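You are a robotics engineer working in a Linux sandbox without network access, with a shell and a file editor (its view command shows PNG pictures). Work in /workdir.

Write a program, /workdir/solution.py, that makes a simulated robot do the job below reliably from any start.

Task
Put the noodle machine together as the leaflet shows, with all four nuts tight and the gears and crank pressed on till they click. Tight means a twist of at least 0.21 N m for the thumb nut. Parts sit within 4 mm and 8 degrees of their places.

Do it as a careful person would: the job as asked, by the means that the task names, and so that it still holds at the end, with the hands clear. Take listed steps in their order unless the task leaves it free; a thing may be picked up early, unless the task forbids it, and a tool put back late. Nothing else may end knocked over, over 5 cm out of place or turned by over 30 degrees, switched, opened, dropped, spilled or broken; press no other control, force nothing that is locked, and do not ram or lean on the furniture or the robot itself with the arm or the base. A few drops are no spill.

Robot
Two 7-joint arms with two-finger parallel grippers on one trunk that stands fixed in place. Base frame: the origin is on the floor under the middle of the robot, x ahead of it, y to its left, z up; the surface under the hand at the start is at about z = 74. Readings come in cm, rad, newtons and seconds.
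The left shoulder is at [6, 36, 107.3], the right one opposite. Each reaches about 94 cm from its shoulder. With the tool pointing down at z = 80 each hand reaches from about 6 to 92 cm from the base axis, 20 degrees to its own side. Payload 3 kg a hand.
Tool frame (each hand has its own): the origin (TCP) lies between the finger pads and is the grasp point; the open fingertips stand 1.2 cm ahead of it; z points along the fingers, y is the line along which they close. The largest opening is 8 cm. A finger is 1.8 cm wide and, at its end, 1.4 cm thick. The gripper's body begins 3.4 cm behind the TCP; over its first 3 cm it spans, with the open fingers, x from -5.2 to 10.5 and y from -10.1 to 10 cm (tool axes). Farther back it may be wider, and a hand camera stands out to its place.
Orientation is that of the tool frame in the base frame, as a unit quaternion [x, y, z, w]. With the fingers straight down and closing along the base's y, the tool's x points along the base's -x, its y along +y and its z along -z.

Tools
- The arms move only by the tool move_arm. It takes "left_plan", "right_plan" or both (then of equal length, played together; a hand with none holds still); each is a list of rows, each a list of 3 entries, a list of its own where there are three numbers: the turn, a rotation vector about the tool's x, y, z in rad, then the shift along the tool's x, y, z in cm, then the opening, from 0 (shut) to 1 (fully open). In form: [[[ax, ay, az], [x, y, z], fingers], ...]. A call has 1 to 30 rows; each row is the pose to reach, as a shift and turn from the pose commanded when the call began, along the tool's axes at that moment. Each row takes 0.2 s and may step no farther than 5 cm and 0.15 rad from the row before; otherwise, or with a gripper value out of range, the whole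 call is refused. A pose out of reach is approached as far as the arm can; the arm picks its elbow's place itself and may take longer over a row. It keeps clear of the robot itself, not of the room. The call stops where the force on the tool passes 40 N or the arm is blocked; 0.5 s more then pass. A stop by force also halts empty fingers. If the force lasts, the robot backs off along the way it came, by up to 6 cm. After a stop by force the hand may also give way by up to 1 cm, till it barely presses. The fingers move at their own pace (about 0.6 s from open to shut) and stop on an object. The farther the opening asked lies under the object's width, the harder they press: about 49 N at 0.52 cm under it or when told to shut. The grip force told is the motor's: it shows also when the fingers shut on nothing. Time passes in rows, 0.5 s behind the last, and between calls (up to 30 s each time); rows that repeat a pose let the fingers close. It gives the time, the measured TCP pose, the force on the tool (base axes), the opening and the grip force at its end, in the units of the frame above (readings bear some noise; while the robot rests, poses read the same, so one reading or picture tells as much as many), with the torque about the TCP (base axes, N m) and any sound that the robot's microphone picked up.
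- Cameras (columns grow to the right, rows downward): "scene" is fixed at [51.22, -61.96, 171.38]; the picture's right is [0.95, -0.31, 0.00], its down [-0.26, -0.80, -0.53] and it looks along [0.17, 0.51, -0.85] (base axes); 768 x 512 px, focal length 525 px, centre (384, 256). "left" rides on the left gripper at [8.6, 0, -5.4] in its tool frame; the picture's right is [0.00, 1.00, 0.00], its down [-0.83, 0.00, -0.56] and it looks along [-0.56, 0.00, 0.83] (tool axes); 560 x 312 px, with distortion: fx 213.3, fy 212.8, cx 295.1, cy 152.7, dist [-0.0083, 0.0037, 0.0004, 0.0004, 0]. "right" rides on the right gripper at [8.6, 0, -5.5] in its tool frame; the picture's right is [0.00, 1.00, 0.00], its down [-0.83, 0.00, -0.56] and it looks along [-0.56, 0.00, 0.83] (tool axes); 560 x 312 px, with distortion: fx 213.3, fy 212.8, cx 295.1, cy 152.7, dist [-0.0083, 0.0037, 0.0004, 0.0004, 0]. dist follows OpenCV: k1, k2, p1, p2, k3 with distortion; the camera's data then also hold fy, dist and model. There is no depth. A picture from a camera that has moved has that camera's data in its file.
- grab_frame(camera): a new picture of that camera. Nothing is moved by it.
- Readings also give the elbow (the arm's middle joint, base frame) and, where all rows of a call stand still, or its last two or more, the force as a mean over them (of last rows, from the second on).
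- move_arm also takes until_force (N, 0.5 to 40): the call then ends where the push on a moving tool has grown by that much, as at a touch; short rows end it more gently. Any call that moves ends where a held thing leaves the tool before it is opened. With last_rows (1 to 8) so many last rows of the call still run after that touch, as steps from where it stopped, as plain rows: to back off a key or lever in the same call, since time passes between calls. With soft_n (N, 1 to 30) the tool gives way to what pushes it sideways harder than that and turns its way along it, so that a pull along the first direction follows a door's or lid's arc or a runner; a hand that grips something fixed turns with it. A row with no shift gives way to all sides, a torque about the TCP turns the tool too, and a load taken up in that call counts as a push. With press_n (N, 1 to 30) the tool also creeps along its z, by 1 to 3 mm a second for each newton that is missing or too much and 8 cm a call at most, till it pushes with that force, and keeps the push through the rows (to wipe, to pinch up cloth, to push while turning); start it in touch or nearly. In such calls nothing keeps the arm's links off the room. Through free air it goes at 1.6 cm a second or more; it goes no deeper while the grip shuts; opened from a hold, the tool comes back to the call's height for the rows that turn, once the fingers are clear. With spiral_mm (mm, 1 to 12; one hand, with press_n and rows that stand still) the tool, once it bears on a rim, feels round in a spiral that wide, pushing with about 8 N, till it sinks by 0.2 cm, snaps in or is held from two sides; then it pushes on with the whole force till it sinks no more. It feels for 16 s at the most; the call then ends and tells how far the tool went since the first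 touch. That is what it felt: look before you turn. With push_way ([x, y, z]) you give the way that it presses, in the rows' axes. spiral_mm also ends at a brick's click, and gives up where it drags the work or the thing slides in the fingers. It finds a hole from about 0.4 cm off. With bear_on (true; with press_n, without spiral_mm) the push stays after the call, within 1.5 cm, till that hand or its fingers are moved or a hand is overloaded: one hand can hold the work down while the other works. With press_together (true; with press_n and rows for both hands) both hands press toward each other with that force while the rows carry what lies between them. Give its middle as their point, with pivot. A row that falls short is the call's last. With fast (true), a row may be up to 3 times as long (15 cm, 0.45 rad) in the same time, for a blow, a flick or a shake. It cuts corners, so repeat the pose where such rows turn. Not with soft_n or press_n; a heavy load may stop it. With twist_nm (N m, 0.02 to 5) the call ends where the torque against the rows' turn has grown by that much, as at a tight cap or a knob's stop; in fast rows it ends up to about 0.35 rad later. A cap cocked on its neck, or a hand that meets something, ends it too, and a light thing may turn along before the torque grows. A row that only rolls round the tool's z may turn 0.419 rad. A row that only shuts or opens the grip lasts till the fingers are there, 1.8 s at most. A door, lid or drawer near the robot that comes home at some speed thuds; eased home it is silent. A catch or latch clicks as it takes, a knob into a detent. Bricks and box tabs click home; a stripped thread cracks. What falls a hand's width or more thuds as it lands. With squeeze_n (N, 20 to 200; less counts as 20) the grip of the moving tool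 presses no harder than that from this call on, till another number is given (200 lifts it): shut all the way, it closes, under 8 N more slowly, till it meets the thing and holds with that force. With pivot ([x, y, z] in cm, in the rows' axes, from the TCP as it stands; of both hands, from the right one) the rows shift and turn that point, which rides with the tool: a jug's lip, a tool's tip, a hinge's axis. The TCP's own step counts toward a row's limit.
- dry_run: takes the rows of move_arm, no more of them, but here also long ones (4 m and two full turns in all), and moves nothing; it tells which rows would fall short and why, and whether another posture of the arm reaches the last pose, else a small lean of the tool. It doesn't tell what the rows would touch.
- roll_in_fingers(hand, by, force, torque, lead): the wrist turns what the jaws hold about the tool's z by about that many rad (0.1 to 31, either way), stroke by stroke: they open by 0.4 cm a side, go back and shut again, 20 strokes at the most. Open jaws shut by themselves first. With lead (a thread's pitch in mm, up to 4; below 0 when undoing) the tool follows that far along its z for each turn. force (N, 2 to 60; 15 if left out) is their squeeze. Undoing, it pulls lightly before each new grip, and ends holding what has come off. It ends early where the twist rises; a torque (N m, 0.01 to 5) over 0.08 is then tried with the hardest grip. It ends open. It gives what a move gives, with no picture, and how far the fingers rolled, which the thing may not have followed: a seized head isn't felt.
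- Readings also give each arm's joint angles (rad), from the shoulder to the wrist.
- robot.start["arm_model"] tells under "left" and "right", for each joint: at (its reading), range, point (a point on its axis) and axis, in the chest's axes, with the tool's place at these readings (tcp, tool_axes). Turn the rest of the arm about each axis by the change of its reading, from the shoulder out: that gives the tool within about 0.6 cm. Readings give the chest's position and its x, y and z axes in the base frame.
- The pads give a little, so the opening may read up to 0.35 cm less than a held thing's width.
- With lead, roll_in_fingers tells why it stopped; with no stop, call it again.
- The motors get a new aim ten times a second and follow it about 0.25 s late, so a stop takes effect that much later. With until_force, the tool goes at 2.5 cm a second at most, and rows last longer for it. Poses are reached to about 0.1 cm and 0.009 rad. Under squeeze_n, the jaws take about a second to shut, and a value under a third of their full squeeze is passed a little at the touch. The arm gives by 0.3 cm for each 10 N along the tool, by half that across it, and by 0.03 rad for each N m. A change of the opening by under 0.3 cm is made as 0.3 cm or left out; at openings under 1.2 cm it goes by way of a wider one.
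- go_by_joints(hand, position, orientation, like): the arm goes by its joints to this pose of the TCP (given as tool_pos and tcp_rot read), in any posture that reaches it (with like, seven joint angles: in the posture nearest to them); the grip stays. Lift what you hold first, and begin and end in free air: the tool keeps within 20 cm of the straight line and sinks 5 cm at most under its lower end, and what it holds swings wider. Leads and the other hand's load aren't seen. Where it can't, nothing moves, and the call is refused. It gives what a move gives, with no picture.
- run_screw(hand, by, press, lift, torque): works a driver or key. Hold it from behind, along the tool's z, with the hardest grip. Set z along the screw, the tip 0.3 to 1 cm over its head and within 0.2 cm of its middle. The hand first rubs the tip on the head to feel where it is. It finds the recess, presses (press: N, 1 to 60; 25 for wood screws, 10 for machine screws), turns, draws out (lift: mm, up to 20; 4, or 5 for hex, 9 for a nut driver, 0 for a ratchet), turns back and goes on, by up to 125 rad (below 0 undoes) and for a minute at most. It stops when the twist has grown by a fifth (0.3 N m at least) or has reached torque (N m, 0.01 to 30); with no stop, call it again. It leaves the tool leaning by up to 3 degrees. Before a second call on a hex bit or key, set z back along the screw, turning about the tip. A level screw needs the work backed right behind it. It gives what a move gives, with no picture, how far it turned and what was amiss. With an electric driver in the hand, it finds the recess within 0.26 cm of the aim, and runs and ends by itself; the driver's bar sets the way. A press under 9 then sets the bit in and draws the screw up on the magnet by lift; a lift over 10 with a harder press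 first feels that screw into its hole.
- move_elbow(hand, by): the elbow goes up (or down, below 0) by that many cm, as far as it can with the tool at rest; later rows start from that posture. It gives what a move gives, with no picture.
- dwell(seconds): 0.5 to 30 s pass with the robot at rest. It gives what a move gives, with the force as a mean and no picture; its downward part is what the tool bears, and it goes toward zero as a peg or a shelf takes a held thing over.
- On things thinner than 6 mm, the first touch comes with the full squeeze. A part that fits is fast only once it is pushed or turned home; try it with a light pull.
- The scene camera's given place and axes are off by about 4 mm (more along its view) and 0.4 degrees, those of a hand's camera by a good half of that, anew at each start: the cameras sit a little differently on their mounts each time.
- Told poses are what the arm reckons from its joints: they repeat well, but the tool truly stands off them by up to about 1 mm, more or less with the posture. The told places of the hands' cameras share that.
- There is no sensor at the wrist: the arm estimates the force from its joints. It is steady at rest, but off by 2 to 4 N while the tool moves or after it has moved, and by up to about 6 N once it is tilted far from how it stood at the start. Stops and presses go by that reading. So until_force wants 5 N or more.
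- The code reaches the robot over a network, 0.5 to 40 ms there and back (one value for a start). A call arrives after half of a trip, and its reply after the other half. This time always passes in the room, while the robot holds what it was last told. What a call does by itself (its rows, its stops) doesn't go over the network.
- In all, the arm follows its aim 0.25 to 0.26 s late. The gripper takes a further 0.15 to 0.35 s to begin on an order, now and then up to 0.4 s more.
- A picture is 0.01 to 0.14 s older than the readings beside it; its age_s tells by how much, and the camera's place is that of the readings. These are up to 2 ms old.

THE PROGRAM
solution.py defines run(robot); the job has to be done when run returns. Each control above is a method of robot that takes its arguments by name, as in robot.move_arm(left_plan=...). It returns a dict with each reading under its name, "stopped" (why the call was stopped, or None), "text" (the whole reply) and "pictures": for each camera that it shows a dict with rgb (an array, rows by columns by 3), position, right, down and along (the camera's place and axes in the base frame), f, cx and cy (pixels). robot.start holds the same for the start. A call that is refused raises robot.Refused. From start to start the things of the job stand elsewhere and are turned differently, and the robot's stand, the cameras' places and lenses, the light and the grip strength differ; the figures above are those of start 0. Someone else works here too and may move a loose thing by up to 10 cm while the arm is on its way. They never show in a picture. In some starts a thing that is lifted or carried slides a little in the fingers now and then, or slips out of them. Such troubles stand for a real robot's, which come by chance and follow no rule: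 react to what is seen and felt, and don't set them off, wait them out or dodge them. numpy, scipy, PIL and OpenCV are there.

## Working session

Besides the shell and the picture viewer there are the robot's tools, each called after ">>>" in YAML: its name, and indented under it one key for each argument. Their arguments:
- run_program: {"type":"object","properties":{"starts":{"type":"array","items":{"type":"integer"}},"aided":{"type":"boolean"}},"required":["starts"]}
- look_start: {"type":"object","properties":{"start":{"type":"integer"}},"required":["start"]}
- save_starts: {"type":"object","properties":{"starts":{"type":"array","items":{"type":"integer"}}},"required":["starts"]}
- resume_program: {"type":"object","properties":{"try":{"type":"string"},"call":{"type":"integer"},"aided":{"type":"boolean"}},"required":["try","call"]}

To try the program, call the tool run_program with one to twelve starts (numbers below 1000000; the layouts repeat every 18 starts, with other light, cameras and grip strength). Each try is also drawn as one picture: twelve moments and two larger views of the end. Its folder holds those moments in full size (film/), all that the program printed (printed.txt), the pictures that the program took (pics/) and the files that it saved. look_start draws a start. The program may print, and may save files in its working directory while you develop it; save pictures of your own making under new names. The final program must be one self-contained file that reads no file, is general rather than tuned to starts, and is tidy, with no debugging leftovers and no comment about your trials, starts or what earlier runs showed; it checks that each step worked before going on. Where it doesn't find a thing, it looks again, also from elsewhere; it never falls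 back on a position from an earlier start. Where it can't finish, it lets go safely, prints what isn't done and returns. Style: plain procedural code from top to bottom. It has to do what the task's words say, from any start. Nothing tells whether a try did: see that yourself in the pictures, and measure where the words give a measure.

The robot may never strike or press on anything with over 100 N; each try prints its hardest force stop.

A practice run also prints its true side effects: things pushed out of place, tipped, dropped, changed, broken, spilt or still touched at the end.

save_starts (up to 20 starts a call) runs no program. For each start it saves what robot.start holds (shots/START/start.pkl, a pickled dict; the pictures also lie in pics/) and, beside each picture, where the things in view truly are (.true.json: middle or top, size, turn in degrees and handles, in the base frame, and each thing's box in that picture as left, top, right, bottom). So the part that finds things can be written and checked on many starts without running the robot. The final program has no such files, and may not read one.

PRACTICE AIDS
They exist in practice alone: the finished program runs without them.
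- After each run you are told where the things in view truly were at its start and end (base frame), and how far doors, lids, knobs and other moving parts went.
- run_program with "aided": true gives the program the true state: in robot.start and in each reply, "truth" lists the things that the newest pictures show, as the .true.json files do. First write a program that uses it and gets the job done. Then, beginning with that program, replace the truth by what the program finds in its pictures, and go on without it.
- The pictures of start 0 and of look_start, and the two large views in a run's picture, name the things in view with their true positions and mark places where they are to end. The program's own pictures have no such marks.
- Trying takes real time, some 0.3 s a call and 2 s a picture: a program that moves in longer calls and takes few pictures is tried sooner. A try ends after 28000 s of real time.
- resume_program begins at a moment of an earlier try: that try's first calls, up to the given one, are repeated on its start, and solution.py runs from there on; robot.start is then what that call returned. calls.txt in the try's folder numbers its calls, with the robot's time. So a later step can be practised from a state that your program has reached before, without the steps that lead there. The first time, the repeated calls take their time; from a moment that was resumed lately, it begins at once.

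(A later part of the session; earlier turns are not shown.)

```bash
cd /workdir/dev; wc -l src/*; cat build.sh; ls; ls ../runs | tail -20
```

```text
  184 src/10_geometry.py
  220 src/20_models.py
  334 src/30_vision.py
  351 src/40_planning.py
  206 src/50_moving.py
  156 src/60_finding.py
  356 src/70_job.py
 1807 total
#!/bin/sh
cd /workdir/dev && cat src/[0-9]*.py > sol.py && cat sol.py "$@" > ../solution.py
P005.pkl
Pall_cam.pkl
Pall_tool.pkl
build.sh
det.pkl
dimfit.py
e1.py
e2.py
e3.py
e4.py
e5.py
ed.py
f_all.py
f_all2.py
f_frame.py
f_parts.py
fitdim.py
geo.py
hook.py
kin.py
lay0.pkl
lay1.pkl
leaf.py
leaf2.py
lg.sh
lib0.py
lib1.py
m1.py
m12.py
m2.py
m3.py
m4.py
m5.py
m6.py
m7.py
ma.txt
mb.txt
mock.py
mock_before.txt
o1.txt
o2.txt
ot.py
pv.py
ra.txt
rb.txt
sol.py
sol2.py
src
src_026
src_029
src_031
t1.py
t10.py
t11.py
t12.py
t13.py
t14.py
t15.py
t16.py
t17.py
t18.py
t19.py
t2.py
t20.py
t21.py
t22.py
t23.py
t24.py
t25.py
t26.py
t27.py
t3.py
t30.py
t31.py
t32.py
t33.py
t34.py
t35.py
t36.py
t37.py
t38.py
t39.py
t4.py
t5.py
t6.py
t7.py
t8.py
t9.py
u1.py
u2.py
u3.py
u4.py
u5.py
u6.py
u7.py
u8.py
u9.py
vw.py
030_start0
031_start21
031_start27
031_start28
031_start30
031_start34
031_start35
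032_start36
033_start39
033_start46
033_start48
033_start52
033_start53
033_start72
034_start57
034_start59
034_start63
034_start64
034_start66
034_start70
```

```bash
cd /workdir/dev; cat src/10_geometry* src/20_models*
```

```text
"""Put the noodle machine together.

Every part is modelled as a few boxes and rods. The hand cameras find the parts by colour and
fit the models to their edges. Each part is then picked, measured in the fingers, felt into its
seat and looked at again. Lengths are in cm and angles in degrees; poses are 4 x 4 matrices.
"""
import re
from collections import Counter
from itertools import chain, islice

import cv2
import numpy as np
from scipy.ndimage import maximum_filter1d
from scipy.spatial.transform import Rotation


# ------------------------------------------------------------------ poses

def pose(position=(0, 0, 0), rotation=np.eye(3)):
    T = np.eye(4)
    T[:3, :3], T[:3, 3] = rotation, position
    return T


def shift(x=0, y=0, z=0):
    return pose((x, y, z))


def spin(axis, degrees):
    return pose(rotation=Rotation.from_euler(axis, degrees, degrees=True).as_matrix())


def nudge(step):
    """The pose for a shift and a rotation vector in rad, given as six numbers."""
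    return pose(step[:3], Rotation.from_rotvec(step[3:]).as_matrix())


def rotvec(T):
    return Rotation.from_matrix(T[:3, :3]).as_rotvec()


def inverse(T):
    return pose(-T[:3, :3].T @ T[:3, 3], T[:3, :3].T)


def apply(T, points):
    return np.asarray(points, float) @ T[:3, :3].T + T[:3, 3]


def unit(v):
    return v / np.maximum(np.linalg.norm(v, axis=-1, keepdims=True), 1e-9)


def apart(A, B):
    """Distance and angle between two poses."""
    return np.linalg.norm(A[:3, 3] - B[:3, 3]), np.degrees(np.linalg.norm(rotvec(inverse(A) @ B)))


def lattice(*axes):
    return np.stack(np.meshgrid(*axes, indexing='ij'), -1).reshape(-1, len(axes))


# ------------------------------------------------------------------ solids
# A solid is a row of 16 numbers: centre, rotation, half sizes, and 1 for a rod along its z.

def box(x, y, z):
    low, high = np.sort([x, y, z], axis=1).T
    return np.r_[(low + high) / 2, np.eye(3).ravel(), (high - low) / 2, 0]


def rod(radius, z, x=0, y=0):
    return np.r_[x, y, np.mean(z), np.eye(3).ravel(), radius, radius, np.ptp(z) / 2, 1]


def span(half, middle=0):
    return middle - half, middle + half


def moved(T, solids):
    solids = np.array(solids, ndmin=2)
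    solids[:, :3] = apply(T, solids[:, :3])
    solids[:, 3:12] = (T[:3, :3] @ solids[:, 3:12].reshape(-1, 3, 3)).reshape(-1, 9)
    return solids


def place_of(solid):
    return pose(solid[:3], solid[3:12].reshape(3, 3))


def seen_from(solids, points):
    """The points in the own axes of each solid."""
    return (points[None] - solids[:, None, :3]) @ solids[:, 3:12].reshape(-1, 3, 3)


def distance(solids, points):
    """Signed distance of each point from the nearest solid."""
    local = seen_from(solids, points)
    out = np.abs(local) - solids[:, None, 12:15]
    rods = solids[:, 15] > 0
    out[rods, :, 0] = np.hypot(local[rods, :, 0], local[rods, :, 1]) - solids[rods, 12:13]
    out[rods, :, 1] = -99
    return (np.linalg.norm(np.maximum(out, 0), axis=2) + np.minimum(out.max(2), 0)).min(0)


def hidden(solids, eye, points, grow):
    """Which points the solids, grown by a margin, hide from the eye."""
    start = seen_from(solids, eye[None])
    ray = seen_from(solids, points) - start + 1e-9
    half = solids[:, None, 12:15] + grow
    a, b = (-half - start) / ray, (half - start) / ray
    near, far = np.minimum(a, b).max(2), np.maximum(a, b).min(2)
    rods = solids[:, 15] > 0
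    start, ray = start[rods, :, :2], ray[rods, :, :2]
    A, B = (ray * ray).sum(2), (ray * start).sum(2)
    root = np.sqrt(np.maximum(B * B - A * ((start * start).sum(2) - half[rods, :, 0] ** 2), 0))
    near[rods] = np.maximum(near[rods], (-B - root) / A)
    far[rods] = np.minimum(far[rods], (-B + root) / A)
    return ((near < far) & (near < 1) & (far > 0)).any(0)


def skin(solids, spacing):
    """Points all over the surface of the solids."""
    points = []
    for solid in solids:
        p = lattice(*[np.linspace(-1, 1, int(2 * half / spacing) + 2) for half in solid[12:15]])
        p = p[np.abs(p).max(1) == 1]
        if solid[15]:
            p[:, :2] = unit(p[:, :2]) * np.abs(p[:, :2]).max(1, keepdims=True)
        points.append(apply(place_of(solid), p * solid[12:15]))
    points = np.vstack(points)
    return points[distance(solids, points) > -0.01]


# ------------------------------------------------------------------ edges
# An edge sample is a row of 6 numbers: a point and the direction of the edge there.

def line(start, end, spacing=0.3):
    start, end = np.array(start, float), np.array(end, float)
    count = max(1, int(np.linalg.norm(end - start) / spacing))
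    steps = np.arange(1, count + 1)[:, None] / (count + 1)
    return np.c_[start + steps * (end - start), np.tile(unit(end - start), (count, 1))]


def ring(radius, z, x=0, y=0):
    angles = np.linspace(0, 2 * np.pi, int(8 + 14 * radius), endpoint=False)
    c, s = np.cos(angles), np.sin(angles)
    return np.c_[x + radius * c, y + radius * s, z + 0 * c, -s, c, 0 * c]


def moved_edges(T, edges):
    return np.c_[apply(T, edges[:, :3]), edges[:, 3:] @ T[:3, :3].T]


def sharp_edges(solids):
    """The edges of the solids that stand free of the other solids."""
    found = []
    for index, solid in enumerate(solids):
        half = solid[12:15]
        if solid[15]:
            edges = [ring(half[0], z) for z in span(half[2])]
        else:
            corners = lattice(*[(-1, 1)] * 3)
            edges = [line(a * half, b * half) for a in corners for b in corners
                     if (a != b).sum() == 1 and a.sum() < b.sum()]
        edges = moved_edges(place_of(solid), np.vstack(edges))
        if len(solids) > 1:
            edges = edges[distance(np.delete(solids, index, 0), edges[:, :3]) > 0.03]
        found.append(edges)
    return np.vstack(found)


def outline(model, eye):
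    """The edges of a model, with the flanks of its rods as they show from the eye."""
    edges = [model['edges']]
    for solid in model['rods']:
        radius, half = solid[12], solid[14]
        x, y, _ = apply(inverse(place_of(solid)), eye)
        for side in (-1, 1):
            angle = np.arctan2(y, x) + side * np.arccos(radius / max(np.hypot(x, y), radius))
            at = radius * np.cos(angle), radius * np.sin(angle)
            edges.append(moved_edges(place_of(solid), line((*at, -half), (*at, half))))
    return np.vstack(edges)


# ------------------------------------------------------------------ the things

SIDES = (-1, 1)
DOWN = spin('y', 180)                    # the tool points down, its camera toward the robot
SLOTS = (-6.67, -2.96, 1.59, 6.19)       # along the frame, from the front
WALL, STUD = 7.49, 9.31                  # the studs stand at (+-STUD, +-WALL) of the frame
LYING = spin('x', 90)                    # a roller's z, its long end, points to the right
ROUND = [spin('z', angle) for angle in range(0, 360, 15)]
TWO_WAYS = [np.eye(4), spin('z', 180)]


def resting(surface, tip):
    """The pose of a part that stands on the origin, tipped in a given way."""
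    points = apply(tip, surface)
    return pose(-np.r_[points.mean(0)[:2], points[:, 2].min()]) @ tip


def make_model(colour, solids, grasps, pinches=(), holes=(), plain=(), turns=(np.eye(4),),
               tips=(np.eye(4),), raised=0):
    """A part. Its plain solids show neither its colour nor sharp edges, and its turns leave it the
    same. Its tips are the ways in which it can lie on the table; it is laid out in the first of
    them, raised on a rest or not. Its grasps seat it, its pinches serve when it has fallen."""
    coloured = np.array(solids)
    solids = np.vstack([coloured, *plain])
    surface = skin(solids, 0.45)
    rests = [resting(surface, tip) for tip in tips]
    return dict(colour=colour, coloured=coloured, solids=solids, skin=surface, turns=turns,
                edges=np.vstack([sharp_edges(coloured), *holes]), rods=coloured[coloured[:, 15] > 0],
                upright=rests[0], rests=[shift(z=raised) @ rests[0]] * (raised > 0) + rests,
                grasps=sorted(grasps, key=lambda grasp: grasp['cost']),
                pinches=sorted(pinches, key=lambda grasp: grasp['cost']))


def make_grasp(point, width, yaw=0, lean=0, cost=0, seats=True):
    """The tool's pose on a part. A positive lean lowers the camera's side of the hand.
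    A grasp that does not seat the part serves only to shift it on the table."""
    return dict(tool=pose(point) @ spin('z', yaw) @ spin('y', -lean) @ DOWN, width=width,
                cost=cost + abs(lean) / 30, seats=seats)


def make_pinches(point, width, turn=np.eye(4)):
    """Grasps from all round the line through a point that runs along the y of a turn."""
    return [dict(tool=pose(point) @ turn @ spin('y', angle) @ way @ shift(z=-back), width=width,
                 cost=1 + back, seats=False)
            for angle in range(0, 360, 15) for way in TWO_WAYS for back in (0, 0.45, 0.85)]


def frame_model():
    """The frame's corners are chamfered, so only the edges that show true are listed."""
    ends = [-10.68] + [x + side * 0.65 for x in SLOTS for side in SIDES] + [10.68]
    solids = [box((-11.57, 15.0), span(9.83), (0, 0.5)), box((11.02, 14.3), span(5.45), (0, 9.74)),
              box((-10.8, -9.8), span(6.9), (0, 4))]
    lines = [((x, -y, z), (x, y, z)) for x, y, z in
             ((-11.57, 9.8, 0.5), (15.0, 9.8, 0.5), (11.02, 5.45, 9.74), (14.3, 5.45, 9.74))]
    rods = []
    for side in SIDES:
        wall = span(0.68, side * WALL)
        solids.append(box(span(10.68), wall, (0, 6.89)))
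        rods += [rod(0.294, (11.1, 13.6), x, side * WALL) for x in span(STUD)]
        rods.append(rod(0.383, (9.74, 11.05), 12.6, side * 3.5))
        solids += [rod(0.294, (10.9, 14), x, side * WALL) for x in span(STUD)]
        solids.append(rod(0.383, (9.74, 11.25), 12.6, side * 3.5))
        lines += [((-11, side * 9.83, 0.5), (14.5, side * 9.83, 0.5)),
                  ((11.02, side * 5.45, 9.74), (14.3, side * 5.45, 9.74))]
        lines += [((x, side * 8.17, 1.5), (x, side * 8.17, 6.89)) for x in span(10.68)]
        lines += [((x - 0.65, y, 6.89), (x + 0.65, y, 6.89)) for x in SLOTS for y in wall]
        lines += [((x, y, 6.89), (x, y, 10.65)) for x in ends for y in wall]
        for a, b in zip(ends[::2], ends[1::2]):
            solids.append(box((a, b), wall, (6.8, 10.9)))
            lines += [((a + 0.25, y, 10.9), (b - 0.25, y, 10.9)) for y in span(0.57, side * WALL)]
    edges = [line(start, end, 0.45) for start, end in lines]
    edges += [ring(0.385, 11.25, 12.6, y) for y in span(3.5)]
    return dict(colour='green', solids=np.array(solids), edges=np.vstack(edges), rods=rods,
                skin=skin(np.array(solids), 0.5))


def roller_model(colour, radius, long_end, cradle):
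    solids = [rod(radius, span(6.52)), rod(0.585, (-8.68, -6.52)), rod(0.585, (6.52, long_end))]
    grasps = [make_grasp((0, -y * np.sign(yaw), 0.4), 2 * radius, yaw, cost=y + (yaw > 0))
              for yaw in (-90, 90) for y in (0, 0.5, 1)]
    for grasp in grasps:
        grasp['tool'] = inverse(LYING) @ grasp['tool']
    return make_model(colour, solids, grasps, turns=[spin('z', a) for a in range(-35, 36, 5)],
                      tips=[LYING], raised=cradle - radius)


def keeper_model(colour, half, legs):
    solids = [box(span(half), span(1.02), (2.08, 3.68))]
    solids += [box(span(0.59, x), span(0.61), (0, 2.08)) for x in span(legs)]
    leans = (0, 10, -10, 20, -20, 30, -30, -40)
    grasps = [make_grasp((x, 0, 3.25 + 0.008 * abs(lean)), 2.04, 0, lean, cost=abs(x) / 2)
              for x in (0, -1.4, 1.4) for lean in leans]
    grasps += [make_grasp((0, 0, 3.1), 2 * half, 90, lean, cost=1, seats=False) for lean in leans]
    pinches = make_pinches((0, 0, 2.88), 2 * half, spin('z', 90)) + make_pinches((1.4, 0, 2.88), 2.04)
    pinches += make_pinches((legs, 0, 1.84), 3.68, LYING)
    return make_model(colour, solids, grasps, pinches, turns=TWO_WAYS,
                      tips=[np.eye(4), LYING, spin('x', 180), spin('y', 90)])


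def strap_model():
    grasps = [make_grasp((x, 0, height + 0.012 * abs(lean)), 1.8, 0, lean, cost=height - 1)
              for x in span(0.67) for height in (1.0, 1.3) for lean in (0, 8, -8)]
    pinches = [pinch for x in span(5) for pinch in make_pinches((x, 0, 0.4), 0.8, LYING)]
    return make_model('black', [box(span(10.57), span(0.9), (0, 0.8))], grasps, pinches, turns=TWO_WAYS,
                      holes=[ring(0.38, 0.8, x) for x in span(STUD)], tips=[np.eye(4), LYING], raised=1.2)


def nut_model():
    grasps = [make_grasp((0, 0, 1.7), 2.8, 0, lean, cost=abs(lean) / 3) for lean in (0, -3, 3)]
    grasps += [make_grasp((0, 0, 1.7 + 0.004 * abs(lean)), 2.8, 0, lean, seats=False)
               for lean in (10, -10, 20, -20, -30, -40)]
    return make_model('grey', [rod(1.41, (0.6, 1.6)), rod(0.71, (0, 0.6))], grasps,
                      make_pinches((0, 0, 1.1), 2.8), holes=[ring(0.34, 1.6), ring(0.34, 0)],
                      turns=ROUND, tips=[spin('x', tip) for tip in (0, 41, 90, 180)])


def hub_grasps(height, yaws=(0,)):
    """Leaning grasps keep the wrist off the table once the hub's axis lies level."""
    return [make_grasp((0, 0, height + 0.01 * abs(lean)), 2.1, yaw, lean, abs(yaw) / 60, lean > 0)
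            for yaw in yaws for lean in (0, 10, 15, 20, 25, 30, -10, -20, -30, -40)]


def gear_model(colour, radius):
    askew = 180 - np.degrees(np.arctan2(1.38, radius - 0.95))
    return make_model(colour, [rod(1.03, (0.8, 2.18)), rod(radius, (0, 0.8))], hub_grasps(2.2),
                      make_pinches((0, 0, 0.4), 2 * radius + 0.1), holes=[ring(0.63, 2.18), ring(0.63, 0)],
                      turns=ROUND, tips=[spin('x', tip) for tip in (0, 90, askew, 180)])


def crank_model():
    pinches = make_pinches((5.1, 0, 4), 1.84, spin('z', 90)) + make_pinches((2.7, 0, 0.25), 0.5, LYING)
    return make_model('green', [rod(1.08, (0, 1.68)), box((0, 5.8), span(0.8), (0, 0.5))],
                      hub_grasps(1.8, (0, 15, -15, 30, -30)), pinches, holes=[ring(0.64, 1.68), ring(0.64, 0)],
                      plain=[rod(0.92, (0.5, 6.2), 5.1)], tips=[spin('x', tip) for tip in (0, 90, -90)])


def chute_model():
    solids = [box(span(3.6), span(5.62), (0, 0.35))]
    solids += [box(span(3.6), span(0.19, y), (0, 2.38)) for y in span(5.81)]
    grasps = [make_grasp((x, -5.81, 2.3), 0.38, yaw, lean, cost=abs(x) / 2) for x in (0, -1, 1)
              for yaw in (0, 180) for lean in (0, 8, -8, 16, -16, 24, -24, -32, -40)]
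    return make_model('grey', solids, grasps, make_pinches((0, 0, 0.18), 7.2, spin('z', 90)), turns=TWO_WAYS,
                      holes=[ring(0.46, z, 0, y) for y in span(3.5) for z in (0, 0.35)],
                      tips=[np.eye(4), spin('x', 180)])


FRAME = frame_model()
MODELS = {
    'drive roller': roller_model('grey', 2.19, 12.75, 3.0),
    'smooth roller': roller_model('grey', 2.19, 10.5, 3.0),
    'grooved roller': roller_model('gold', 1.77, 10.5, 2.6),
    'short keeper': keeper_model('gold', 2.85, 1.857),
    'long keeper': keeper_model('grey', 3.27, 2.316),
    'strap': strap_model(),
    'nut': nut_model(),
    'red gear': gear_model('red', 2.3),
    'black gear': gear_model('black', 2.3),
    'small gear': gear_model('grey', 1.75),
    'crank': crank_model(),
    'chute': chute_model(),
}


def axle(slot, out=0):
    return shift(SLOTS[slot], 0, 7.5) @ LYING @ shift(z=out)


# The leaflet's steps: the part, its seat in the frame and the way out of it to free air.
UP, RIGHT = np.array([0, 0, 1.0]), np.array([0, -1.0, 0])
STEPS = (
    [(kind, axle(slot), 4.0 * UP) for kind, slot in (
        ('drive roller', 3), ('smooth roller', 2), ('grooved roller', 1), ('grooved roller', 0))] +
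    [(kind, shift(x, y, 8.17), 2.7 * UP) for y in (WALL, -WALL)
     for kind, x in (('short keeper', np.mean(SLOTS[:2])), ('long keeper', np.mean(SLOTS[2:])))] +
    [('strap', shift(0, y, 11.85), 2.15 * UP) for y in span(WALL)] +
    [('nut', shift(x, y, 12.65), 1.35 * UP) for y in (WALL, -WALL) for x in (STUD, -STUD)] +
    [('red gear', axle(3, 8.25), 4.65 * RIGHT), ('black gear', axle(2, 8.25), 2.45 * RIGHT),
     ('small gear', axle(1, 8.25), 2.45 * RIGHT), ('small gear', axle(0, 8.25), 2.45 * RIGHT),
     ('crank', axle(3, 10.7) @ spin('z', -90), 2.2 * RIGHT),
     ('chute', shift(12.6, 0, 9.95), 1.3 * UP)])


# ------------------------------------------------------------------ the robot's hand

PLAY = 1.0              # the fingers open this much wider than a part to take it
RELEASE = 0.5           # and this much to let it go in its seat
SHOULDERS = {'left': np.array([6, 36, 107.3]), 'right': np.array([6, -36, 107.3])}
LENS = pose(rotation=np.array([[0, -0.8271, -0.5621], [1, 0, 0], [0, -0.5621, 0.8271]]))
CAMERAS = {'left': shift(8.585, 0, -5.5) @ LENS, 'right': shift(8.565, 0, -5.4) @ LENS}
HAND = np.array([
    box(span(2.1), span(10.1), (-10.8, -3.4)), box((-5.2, 0), span(1.8), (-8.1, -4.5)),
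    box((7.6, 11.4), span(1.3), (-8.3, -5)), box((0, 8.3), span(1), (-10, -7)),
    rod(3.2, (-10.8, -7)), rod(4.6, (-16, -10.8)), rod(6, (-28, -16)),
    box((0, 7), (-7, 0), (-15, -11.3))])


def fingers(opening):
    one = [box(span(0.9), (0, 1.4), (-0.7, 1.2)), box(span(0.9), (0.9, 2.7), (-3.4, -2.2)),
           *moved(shift(0, 1.4, 0) @ spin('x', 32), box(span(0.9), (-1.0, 0), (-2.7, 0)))]
    return np.vstack([moved(turn @ shift(y=opening / 2), one) for turn in TWO_WAYS])


def whole_hand(width):
    """The hand with the room that its fingers need to take a thing of that width."""
    return np.vstack([HAND, fingers(width), fingers(width + PLAY)])


def finger_model():
    """The edges that the hand's camera sees on the wide open fingers."""
    ends = [((0.9, 4.2, 0.964), (0.9, 5.3, 0.964)), ((0.9, 4.92, -0.59), (0.9, 4.92, 0.96)),
            ((0.9, 5.411, -0.49), (0.9, 5.411, 0.96)), ((-0.748, 4.05, -0.586), (-0.748, 4.75, -0.586)),
            ((-0.9, 4.767, -0.586), (0.9, 4.767, -0.586)), ((0.9, 5.348, -0.3), (0.9, 6.199, -1.5)),
            ((-0.9, 4.658, -0.3), (-0.9, 5.271, -1.5))]
    edges = np.vstack([line(start, end, 0.17) for start, end in ends])
    return dict(edges=np.vstack([edges, edges * [1, -1, 1, 1, -1, 1]]), rods=[])


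FINGERS = finger_model()
```

```bash
cd /workdir/dev; cat src/30_vision*
```

```text
# ------------------------------------------------------------------ pictures

# Colours, balanced on the white fingers: log(red / green), log(green / blue), and how far off.
COLOURS = {'grey': (0, 0, 0.2), 'black': (0, -0.04, 0.22), 'gold': (0.29, 0.85, 0.27),
           'green': (-0.42, 0.25, 0.32), 'red': (1.1, 0.2, 0.55)}


def sample(image, uv):
    flat = np.reshape(uv, (-1, 2)).astype(np.float32)
    padded = np.vstack([flat, np.zeros((1024 - len(flat) % 1024, 2), np.float32)])
    values = cv2.remap(image, padded.reshape(-1, 1024, 2), None, cv2.INTER_LINEAR)
    return values.reshape(len(padded), -1)[:len(flat)].reshape(uv.shape[:-1] + image.shape[2:])


def project(picture, points):
    """Pixels of points given in the camera's axes, and whether they lie in the picture."""
    depth = np.maximum(points[:, 2], 0.5)
    x, y = points[:, 0] / depth, points[:, 1] / depth
    k1, k2, p1, p2 = picture['dist'][:4]
    r2 = np.minimum(x * x + y * y, 4)
    k = 1 + k1 * r2 + k2 * r2 * r2
    uv = np.c_[x * k + 2 * p1 * x * y + p2 * (r2 + 2 * x * x),
               y * k + 2 * p2 * x * y + p1 * (r2 + 2 * y * y)] * picture['focal'] + picture['centre']
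    size = np.array(picture['image'].shape[1::-1])
    return uv, (depth > 3) & (uv > 4).all(1) & (uv < size - 5).all(1)


def camera(picture):
    return picture['tool'] @ picture['lens']['mount']


def make_picture(shot, position, opening, lens):
    """The camera's axes are told more finely than the tool's, so they give the tool's turn.
    The lens holds the camera's mount and its white, which its first picture sets."""
    axes = Rotation.from_matrix(np.c_[shot['right'], shot['down'], shot['along']]).as_matrix()
    picture = dict(tool=pose(position, axes @ LENS[:3, :3].T), lens=lens, opening=opening,
                   image=shot['rgb'].astype(np.float32), dist=shot['dist'],
                   focal=0.9965 * np.array([shot['f'], shot['fy']]),
                   centre=np.array([shot['cx'], shot['cy']]) - 0.5)
    if 'white' not in lens:
        spots = [(0.9, side * (opening / 2 + 1.5 + 0.1 * k), -1.2 - 0.2 * k)
                 for side in SIDES for k in range(5)]
        uv, _ = project(picture, apply(inverse(lens['mount']), spots))
        lens['white'] = np.median(sample(cv2.blur(picture['image'], (3, 3)), uv), 0)
    picture['image'] *= 170 / lens['white']
    return picture


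def colour_map(picture, colour):
    """From 0 to 1, how much each pixel has that colour."""
    if colour not in picture:
        level = np.log((cv2.GaussianBlur(picture['image'], (0, 0), 0.7) + 4) / 174)
        u, v, reach = COLOURS[colour]
        off = np.hypot(level[..., 0] - level[..., 1] - u, level[..., 1] - level[..., 2] - v)
        share = np.clip(2.5 - 2.5 * off / reach, 0, 1)
        dark = np.clip(-4 * (level.max(2) + 1), 0, 1)
        picture[colour] = share * {'black': dark, 'grey': 1 - dark}.get(colour, 1)
    return picture[colour]


# ------------------------------------------------------------------ fitting models to edges

def find_steps(image, uv, tangents, reach):
    """Across each edge sample: the offset in pixels of the likeliest colour step, and its height."""
    normals = tangents[:, ::-1] * [-1, 1]
    across = np.arange(-reach - 1.5, reach + 1.6, 0.5)
    grid = (uv[:, None, None] + across[:, None, None] * normals[:, None, None]
            + np.array([[-1.2], [0], [1.2]]) * tangents[:, None, None])
    cut = sample(image, grid).mean(2)
    step = np.linalg.norm(cut[:, 4:] + cut[:, 3:-1] - cut[:, 1:-3] - cut[:, :-4], axis=2) / 2
    before, peak, after, across = step[:, :-2], step[:, 1:-1], step[:, 2:], across[3:-3]
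    peak = np.where((peak >= before) & (peak >= after), peak, 0)
    best = np.arange(len(uv)), (np.sqrt(peak) * np.exp(-0.8 * (across / reach) ** 2)).argmax(1)
    bend = np.minimum(before[best] - 2 * peak[best] + after[best], -1e-3)
    offsets = across[best[1]] + np.clip(0.25 * (before[best] - after[best]) / bend, -0.25, 0.25)
    return normals, offsets, peak[best]


def match(picture, model, T, reach, blockers):
    """Compare the visible edges of a model at T with a picture. For each sample: its point, the
    gradient of its pixel across the edge, the offset seen there and a weight."""
    eye = camera(picture)
    edges = moved_edges(T, outline(model, apply(inverse(T), eye[:3, 3])))
    seen = moved_edges(inverse(eye), edges)
    uv, visible = project(picture, seen[:, :3])
    tangents = (project(picture, seen[:, :3] + 0.01 * seen[:, 3:])[0] - uv) * 100
    visible &= np.linalg.norm(tangents, axis=1) > 2
    if 'solids' in model:
        blockers = np.vstack([moved(picture['tool'], fingers(picture['opening'])), *blockers])
        for solids, grow in ((moved(T, model['solids']), -0.03), (blockers, 0.06)):
            visible[visible] = ~hidden(solids, eye[:3, 3], edges[visible, :3], grow)
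    if not visible.any():
        return np.zeros((0, 8))
    seen = seen[visible, :3]
    normals, offsets, heights = find_steps(picture['image'], uv[visible], unit(tangents[visible]), reach)
    gradients = np.c_[normals, -(normals * seen[:, :2]).sum(1) / seen[:, 2]] / seen[:, 2:]
    return np.c_[edges[visible, :3], picture['focal'][0] * gradients @ eye[:3, :3].T,
                 offsets, np.clip((heights - 5) / 15, 0, 1)]


def leverage(matches, axes):
    """How the matched edges move in the picture as the model is nudged in the given axes."""
    gradients = matches[:, 3:6] @ axes[:3, :3]
    return np.c_[gradients, np.cross(apply(inverse(axes), matches[:, :3]), gradients)]


def solve(levers, matches, reach, total, spread):
    """One robust least squares step; the total so far is held to zero within its spread."""
    stiffness, step = 1 / np.square(spread), 0 * total
    offsets, weights = matches[:, 6], matches[:, 7]
    for _ in range(5):
        trust = weights / (1 + ((offsets - levers @ step) / (0.3 * reach)) ** 2)
        step = np.linalg.solve(levers.T @ (levers * trust[:, None]) + np.diag(stiffness),
                               levers.T @ (trust * offsets) - stiffness * total)
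    return step


def support(matches):
    """The share of the edge samples that the pictures bear out."""
    return np.mean(matches[:, 7] * np.exp(-(matches[:, 6] / 1.1) ** 2)) if len(matches) else 0.0


def fit(model, T, pictures, spread, blockers=(), axes=None, reaches=(6, 4, 3, 2, 2)):
    """Refine the pose of a model. The spread tells how far it may be off along and about the
    axes. Returns the pose and the share of its visible edges that the pictures bear out."""
    axes = pose(T[:3, 3]) if axes is None else axes
    start, total = inverse(axes) @ T, np.zeros(6)
    spread = np.r_[spread[:3], np.radians(spread[3:])] / 3
    for reach in reaches:
        matches = np.vstack([match(picture, model, T, reach, blockers) for picture in pictures])
        if len(matches) < 15:
            return T, 0.0
        total += solve(leverage(matches, axes @ nudge(total)), matches, reach, total, spread)
        T = axes @ nudge(total) @ start
    return T, support(matches)


# ------------------------------------------------------------------ searching

CELL = 0.4


def plan_view(model, rest):
    """Points on the coloured top of a resting model, and points just beside it."""
    low, high = np.percentile(apply(rest, model['skin']), (0, 100), axis=0)
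    axes = [np.arange(a, b, 0.3) for a, b in zip(low - (1.2, 1.2, 0), high + (1.3, 1.3, 0.1))]
    points = lattice(*axes).reshape(-1, len(axes[2]), 3)
    gaps = distance(moved(rest, model['solids']), points.reshape(-1, 3)).reshape(len(points), -1)
    nearest = gaps <= np.maximum(gaps.min(1, keepdims=True) + 0.01, 0)
    tops = points[np.arange(len(points)), (nearest * points[..., 2]).argmax(1)]
    on_top = tops[distance(moved(rest, model['coloured']), tops) <= 0]
    beside = tops[(gaps.min(1) > 0.45) & (gaps.min(1) < 0.9)]
    return [p[np.linspace(0, len(p) - 1, 70).astype(int)] for p in (on_top, beside)]


def free_of(picture, solids):
    """1 where the solids leave the picture free."""
    free = np.ones(picture['image'].shape[:2], np.float32)
    for solid in solids:
        uv, _ = project(picture, apply(inverse(camera(picture)), skin(solid[None], 1)))
        cv2.fillConvexPoly(free, cv2.convexHull(uv.astype(np.int32)), 0)
    return cv2.erode(free, np.ones((5, 5)))


def colour_share(pictures, colour, points):
    """For each point, the mean share of a colour in the pictures that show it."""
    total, views = np.zeros(len(points)), np.full(len(points), 0.05)
    for picture in pictures:
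        if 'open' not in picture:
            picture['open'] = free_of(picture, moved(picture['tool'], fingers(picture['opening'])))
        uv, visible = project(picture, apply(inverse(camera(picture)), points))
        visible &= sample(picture['open'], uv) > 0.9
        total += visible * sample(colour_map(picture, colour), uv)
        views += visible
    return total / views


def guesses(model, rests, pictures, area, table, blockers, count, alike=180, background=()):
    """The likeliest resting poses of a model in an area (x0, y0, x1, y1), going by colour alone.
    What has that colour in the pictures of the background too does not count. Two guesses at
    one place are turned against each other by more than the angle alike."""
    margin = int(np.abs(model['skin']).max() / CELL) + 8
    size = np.ceil(np.subtract(area[2:], area[:2]) / CELL).astype(int)
    corner = np.array([area[0] - CELL * margin, area[1] - CELL * margin, table])
    counts = (*(size + 2 * margin), 17)
    cells = corner + CELL * lattice(*map(np.arange, counts))
    volume = colour_share(pictures, model['colour'], cells) - colour_share(background, model['colour'], cells)
    volume = np.maximum(volume, 0).reshape(counts).astype(np.float32)
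    poses, scores = [], []
    for rest in rests:
        on_top, beside = plan_view(model, rest)
        repeats = len(model['turns']) if abs(rest[2, 2]) > 0.99 else 1
        for yaw in np.arange(0, 360 / repeats, 180 / margin if repeats < 3 else 360):
            score = np.zeros(size, np.float32)
            for points, weight in ((on_top, 1), (beside, -0.7)):
                for i, j, k in np.round(apply(spin('z', yaw), points) / CELL + (margin, margin, 0)).astype(int):
                    score += weight / len(points) * volume[i:i + size[0], j:j + size[1], min(k, 16)]
            poses.append(spin('z', yaw) @ rest)
            scores.append(score)
    scores, turns, found = np.array(scores), np.array(poses)[:, :3, :3], []
    blockers = np.vstack(blockers)
    while len(found) < count and scores.max() > 0.25:
        which, i, j = np.unravel_index(scores.argmax(), scores.shape)
        T = shift(area[0] + CELL * i, area[1] + CELL * j, table) @ poses[which]
        points = apply(T, model['skin'][::len(model['skin']) // 30])
        if any(hidden(blockers, camera(picture)[:3, 3], points, 0.3).mean() < 0.5 for picture in pictures):
            found.append((T, scores[which, i, j]))
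        like = (turns * turns[which]).sum((1, 2)) > 0.999 + 2 * np.cos(np.radians(alike))
        scores[like, max(i - 5, 0):i + 6, max(j - 5, 0):j + 6] = 0
    return found


def best_place(pictures, colour, points, weights, around, reach, step, yaws):
    """The place and yaw near a pose where the weighted points gather most of a colour."""
    offsets, found = np.arange(-reach, reach + 0.1, step), []
    places = around[:3, 3] + lattice(offsets, offsets, [0])
    for yaw in yaws:
        turned = spin('z', yaw) @ pose(rotation=around[:3, :3])
        shares = colour_share(pictures, colour, (places[:, None] + apply(turned, points)).reshape(-1, 3))
        scores = shares.reshape(len(places), -1) @ weights
        found.append((scores.max(), pose(places[scores.argmax()]) @ turned))
    return max(found, key=lambda entry: entry[0])[1]


def guess_frame(pictures, around):
    """Where the frame roughly stands: first by its green patch, then by the rim of that patch."""
    inside = lattice(np.arange(-10, 15, 3), np.arange(-9, 10, 3), [0.5])
    outside = np.vstack([lattice(np.arange(-10, 15, 3), span(11), [0]),
                         lattice(span(14.5, 1.7), np.arange(-9, 10, 3), [0])])
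    weights = np.r_[np.full(len(inside), 1 / len(inside)), np.full(len(outside), -1 / len(outside))]
    T = best_place(pictures, 'green', np.vstack([inside, outside]), weights, around,
                   24, 1.5, np.arange(-30, 31, 7.5))
    for picture in pictures:
        green = cv2.GaussianBlur(colour_map(picture, 'green'), (0, 0), 1.5)
        picture['rim'] = np.hypot(*np.gradient(green))
    edges = FRAME['edges'][::4, :3]
    for reach, step, yaws in ((4, 0.5, np.arange(-12, 13, 3)), (0.6, 0.15, np.arange(-3, 4))):
        T = best_place(pictures, 'rim', edges, np.ones(len(edges)), T, reach, step, yaws)
    return T


def calibrate(pictures, frame):
    """Fit a camera's mount to the edges of its own fingers and, together with the pose of the
    frame, to the edges of the frame. Returns that pose and how well the pictures bear it out."""
    lens, total = pictures[0]['lens'], np.zeros(12)
    spread = np.r_[0.25, 0.25, 0.25, np.radians([0.26] * 3), 1, 1, 0.3, 0.001, 0.001, 0.05]
    still = dict(pictures[0], image=np.mean([picture['image'] for picture in pictures], 0))
    for reach in (4, 3, 3, 2, 2, 1.5, 1.5):
        T = frame @ nudge(total[6:])
        matches = [match(still, FINGERS, still['tool'], reach, ()) * ([1] * 7 + [3])]
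        levers = [np.c_[-leverage(matches[0], camera(still)), np.zeros((len(matches[0]), 6))]]
        for picture in pictures:
            matches.append(match(picture, FRAME, T, reach, ()))
            levers.append(np.c_[-leverage(matches[-1], camera(picture)), leverage(matches[-1], T)])
        step = solve(np.vstack(levers), np.vstack(matches), reach, total, spread)
        lens['mount'], total = lens['mount'] @ nudge(step[:6]), total + step
    return frame @ nudge(total[6:]), support(np.vstack(matches[1:]))


def find_mount(pictures):
    """A first estimate of a camera's mount, from its fingers in the mean of its pictures."""
    still = dict(pictures[0], image=np.mean([picture['image'] for picture in pictures], 0))
    fits = [fit(FINGERS, still['tool'] @ pose(offset), [still], (1, 1, 1, 0.3, 0.3, 0.3),
                axes=camera(still)) for offset in lattice(*[(-0.3, 0, 0.3)] * 3)]
    return inverse(max(fits, key=lambda entry: entry[1])[0]) @ camera(still)


def has_roller_ends(model, T, pictures):
    """From 0 to 1, whether a roller's body and axle end where the model's do."""
    low, high = model['skin'][:, 2].min(), model['skin'][:, 2].max()
    heights = (low + 0.6, high - 0.6, low - 0.9, high + 1.0)
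    grey = colour_share(pictures, 'grey', apply(T, [(0, 0, z) for z in heights]))
    crest = apply(T, [(0, 0, z) for z in (-6.1, -5.7, -5.3, 5.3, 5.7, 6.1)]) + 0.9 * model['solids'][0, 12] * UP
    body = colour_share(pictures, model['colour'], crest).reshape(2, 3).mean(1)
    return min(1, 0.3 + grey[:2].min()) * (1 - 0.7 * grey[2:].max()) * min(1, 0.4 + body.min())


def fit_about(model, T, pictures, spread, blockers, offsets, axes=None):
    """Fit a model; if the pictures bear that out poorly, also try from poses round about."""
    best = fit(model, T, pictures, spread, blockers, axes)
    axes = pose(T[:3, 3]) if axes is None else axes
    for offset in offsets if best[1] < 0.66 else ():
        other = fit(model, axes @ offset @ inverse(axes) @ T, pictures, spread, blockers, axes)
        if other[1] > best[1] + 0.03:
            best = other
    return best


AROUND = [spin('z', angle) @ shift(0.7) @ spin('z', -angle) for angle in range(0, 360, 60)]


RESTING = (1.5, 1.5, 0.06, 0.5, 0.5, 20)      # how far a guess at a part may be off
LEANING = (1.5, 1.5, 1.0, 12, 12, 20)         # and how far if it may lean on something


def sightings(kind, pictures, area, table, blockers, count):
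    """Poses at which parts of a kind seem to be laid out in an area, each with its merit."""
    model, found = MODELS[kind], []
    likely = guesses(model, model['rests'][:1], pictures, area, table, blockers, 2 * count + 3)
    for T, score in likely:
        offsets = AROUND if score > 0.88 * likely[:count][-1][1] else ()
        T, merit = fit_about(model, T, pictures, RESTING, blockers, offsets)
        found.append((merit, kind, T))
        if 'roller' in kind:
            flips = [T @ shift(z=along) @ spin('y', 180) for along in (0, model['skin'][:, 2].max() - 8.68)]
            fits = [(T, merit)] + [fit(model, flip, pictures, RESTING, blockers) for flip in flips]
            found[-1:] = [(merit * has_roller_ends(model, T, pictures), kind, T) for T, merit in fits]
    return found


def identify(kind, pictures, area, table, blockers):
    """Poses at which a part seems to lie in a small area, each with its merit. It may lie
    whichever way up or, if nothing else fits well, lean on something."""
    model = MODELS[kind]
    fits = [fit(model, T, pictures, RESTING, blockers)
            for T, _ in guesses(model, model['rests'], pictures, area, table, blockers, 24, 25)]
    if all(merit < 0.6 for _, merit in fits):
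        slants = [resting(model['skin'], spin(axis, angle) @ model['upright'])
                  for axis in ('x' if model['turns'] is ROUND else 'xy') for angle in (-20, 20, 45, 70, 110, 135, 160)]
        fits += [(T, merit - 0.05) for T, merit in (
            fit(model, T, pictures, LEANING, blockers)
            for T, _ in guesses(model, slants, pictures, area, table, blockers, 40, 25))]
    for T, _ in sorted(fits, key=lambda entry: -entry[1])[:4]:
        T, merit = fit_about(model, T, pictures, LEANING, blockers, AROUND)
        fits.append((T, merit - 0.05))
    return [(merit * (has_roller_ends(model, T, pictures) if 'roller' in kind else 1), kind, T)
            for T, merit in fits]


def overlap(model, T, other, other_T):
    gaps = distance(moved(other_T, other['solids']), apply(T, model['skin'][::3]))
    return gaps.min() < -0.35 or np.mean(gaps < 0.1) > 0.5
```

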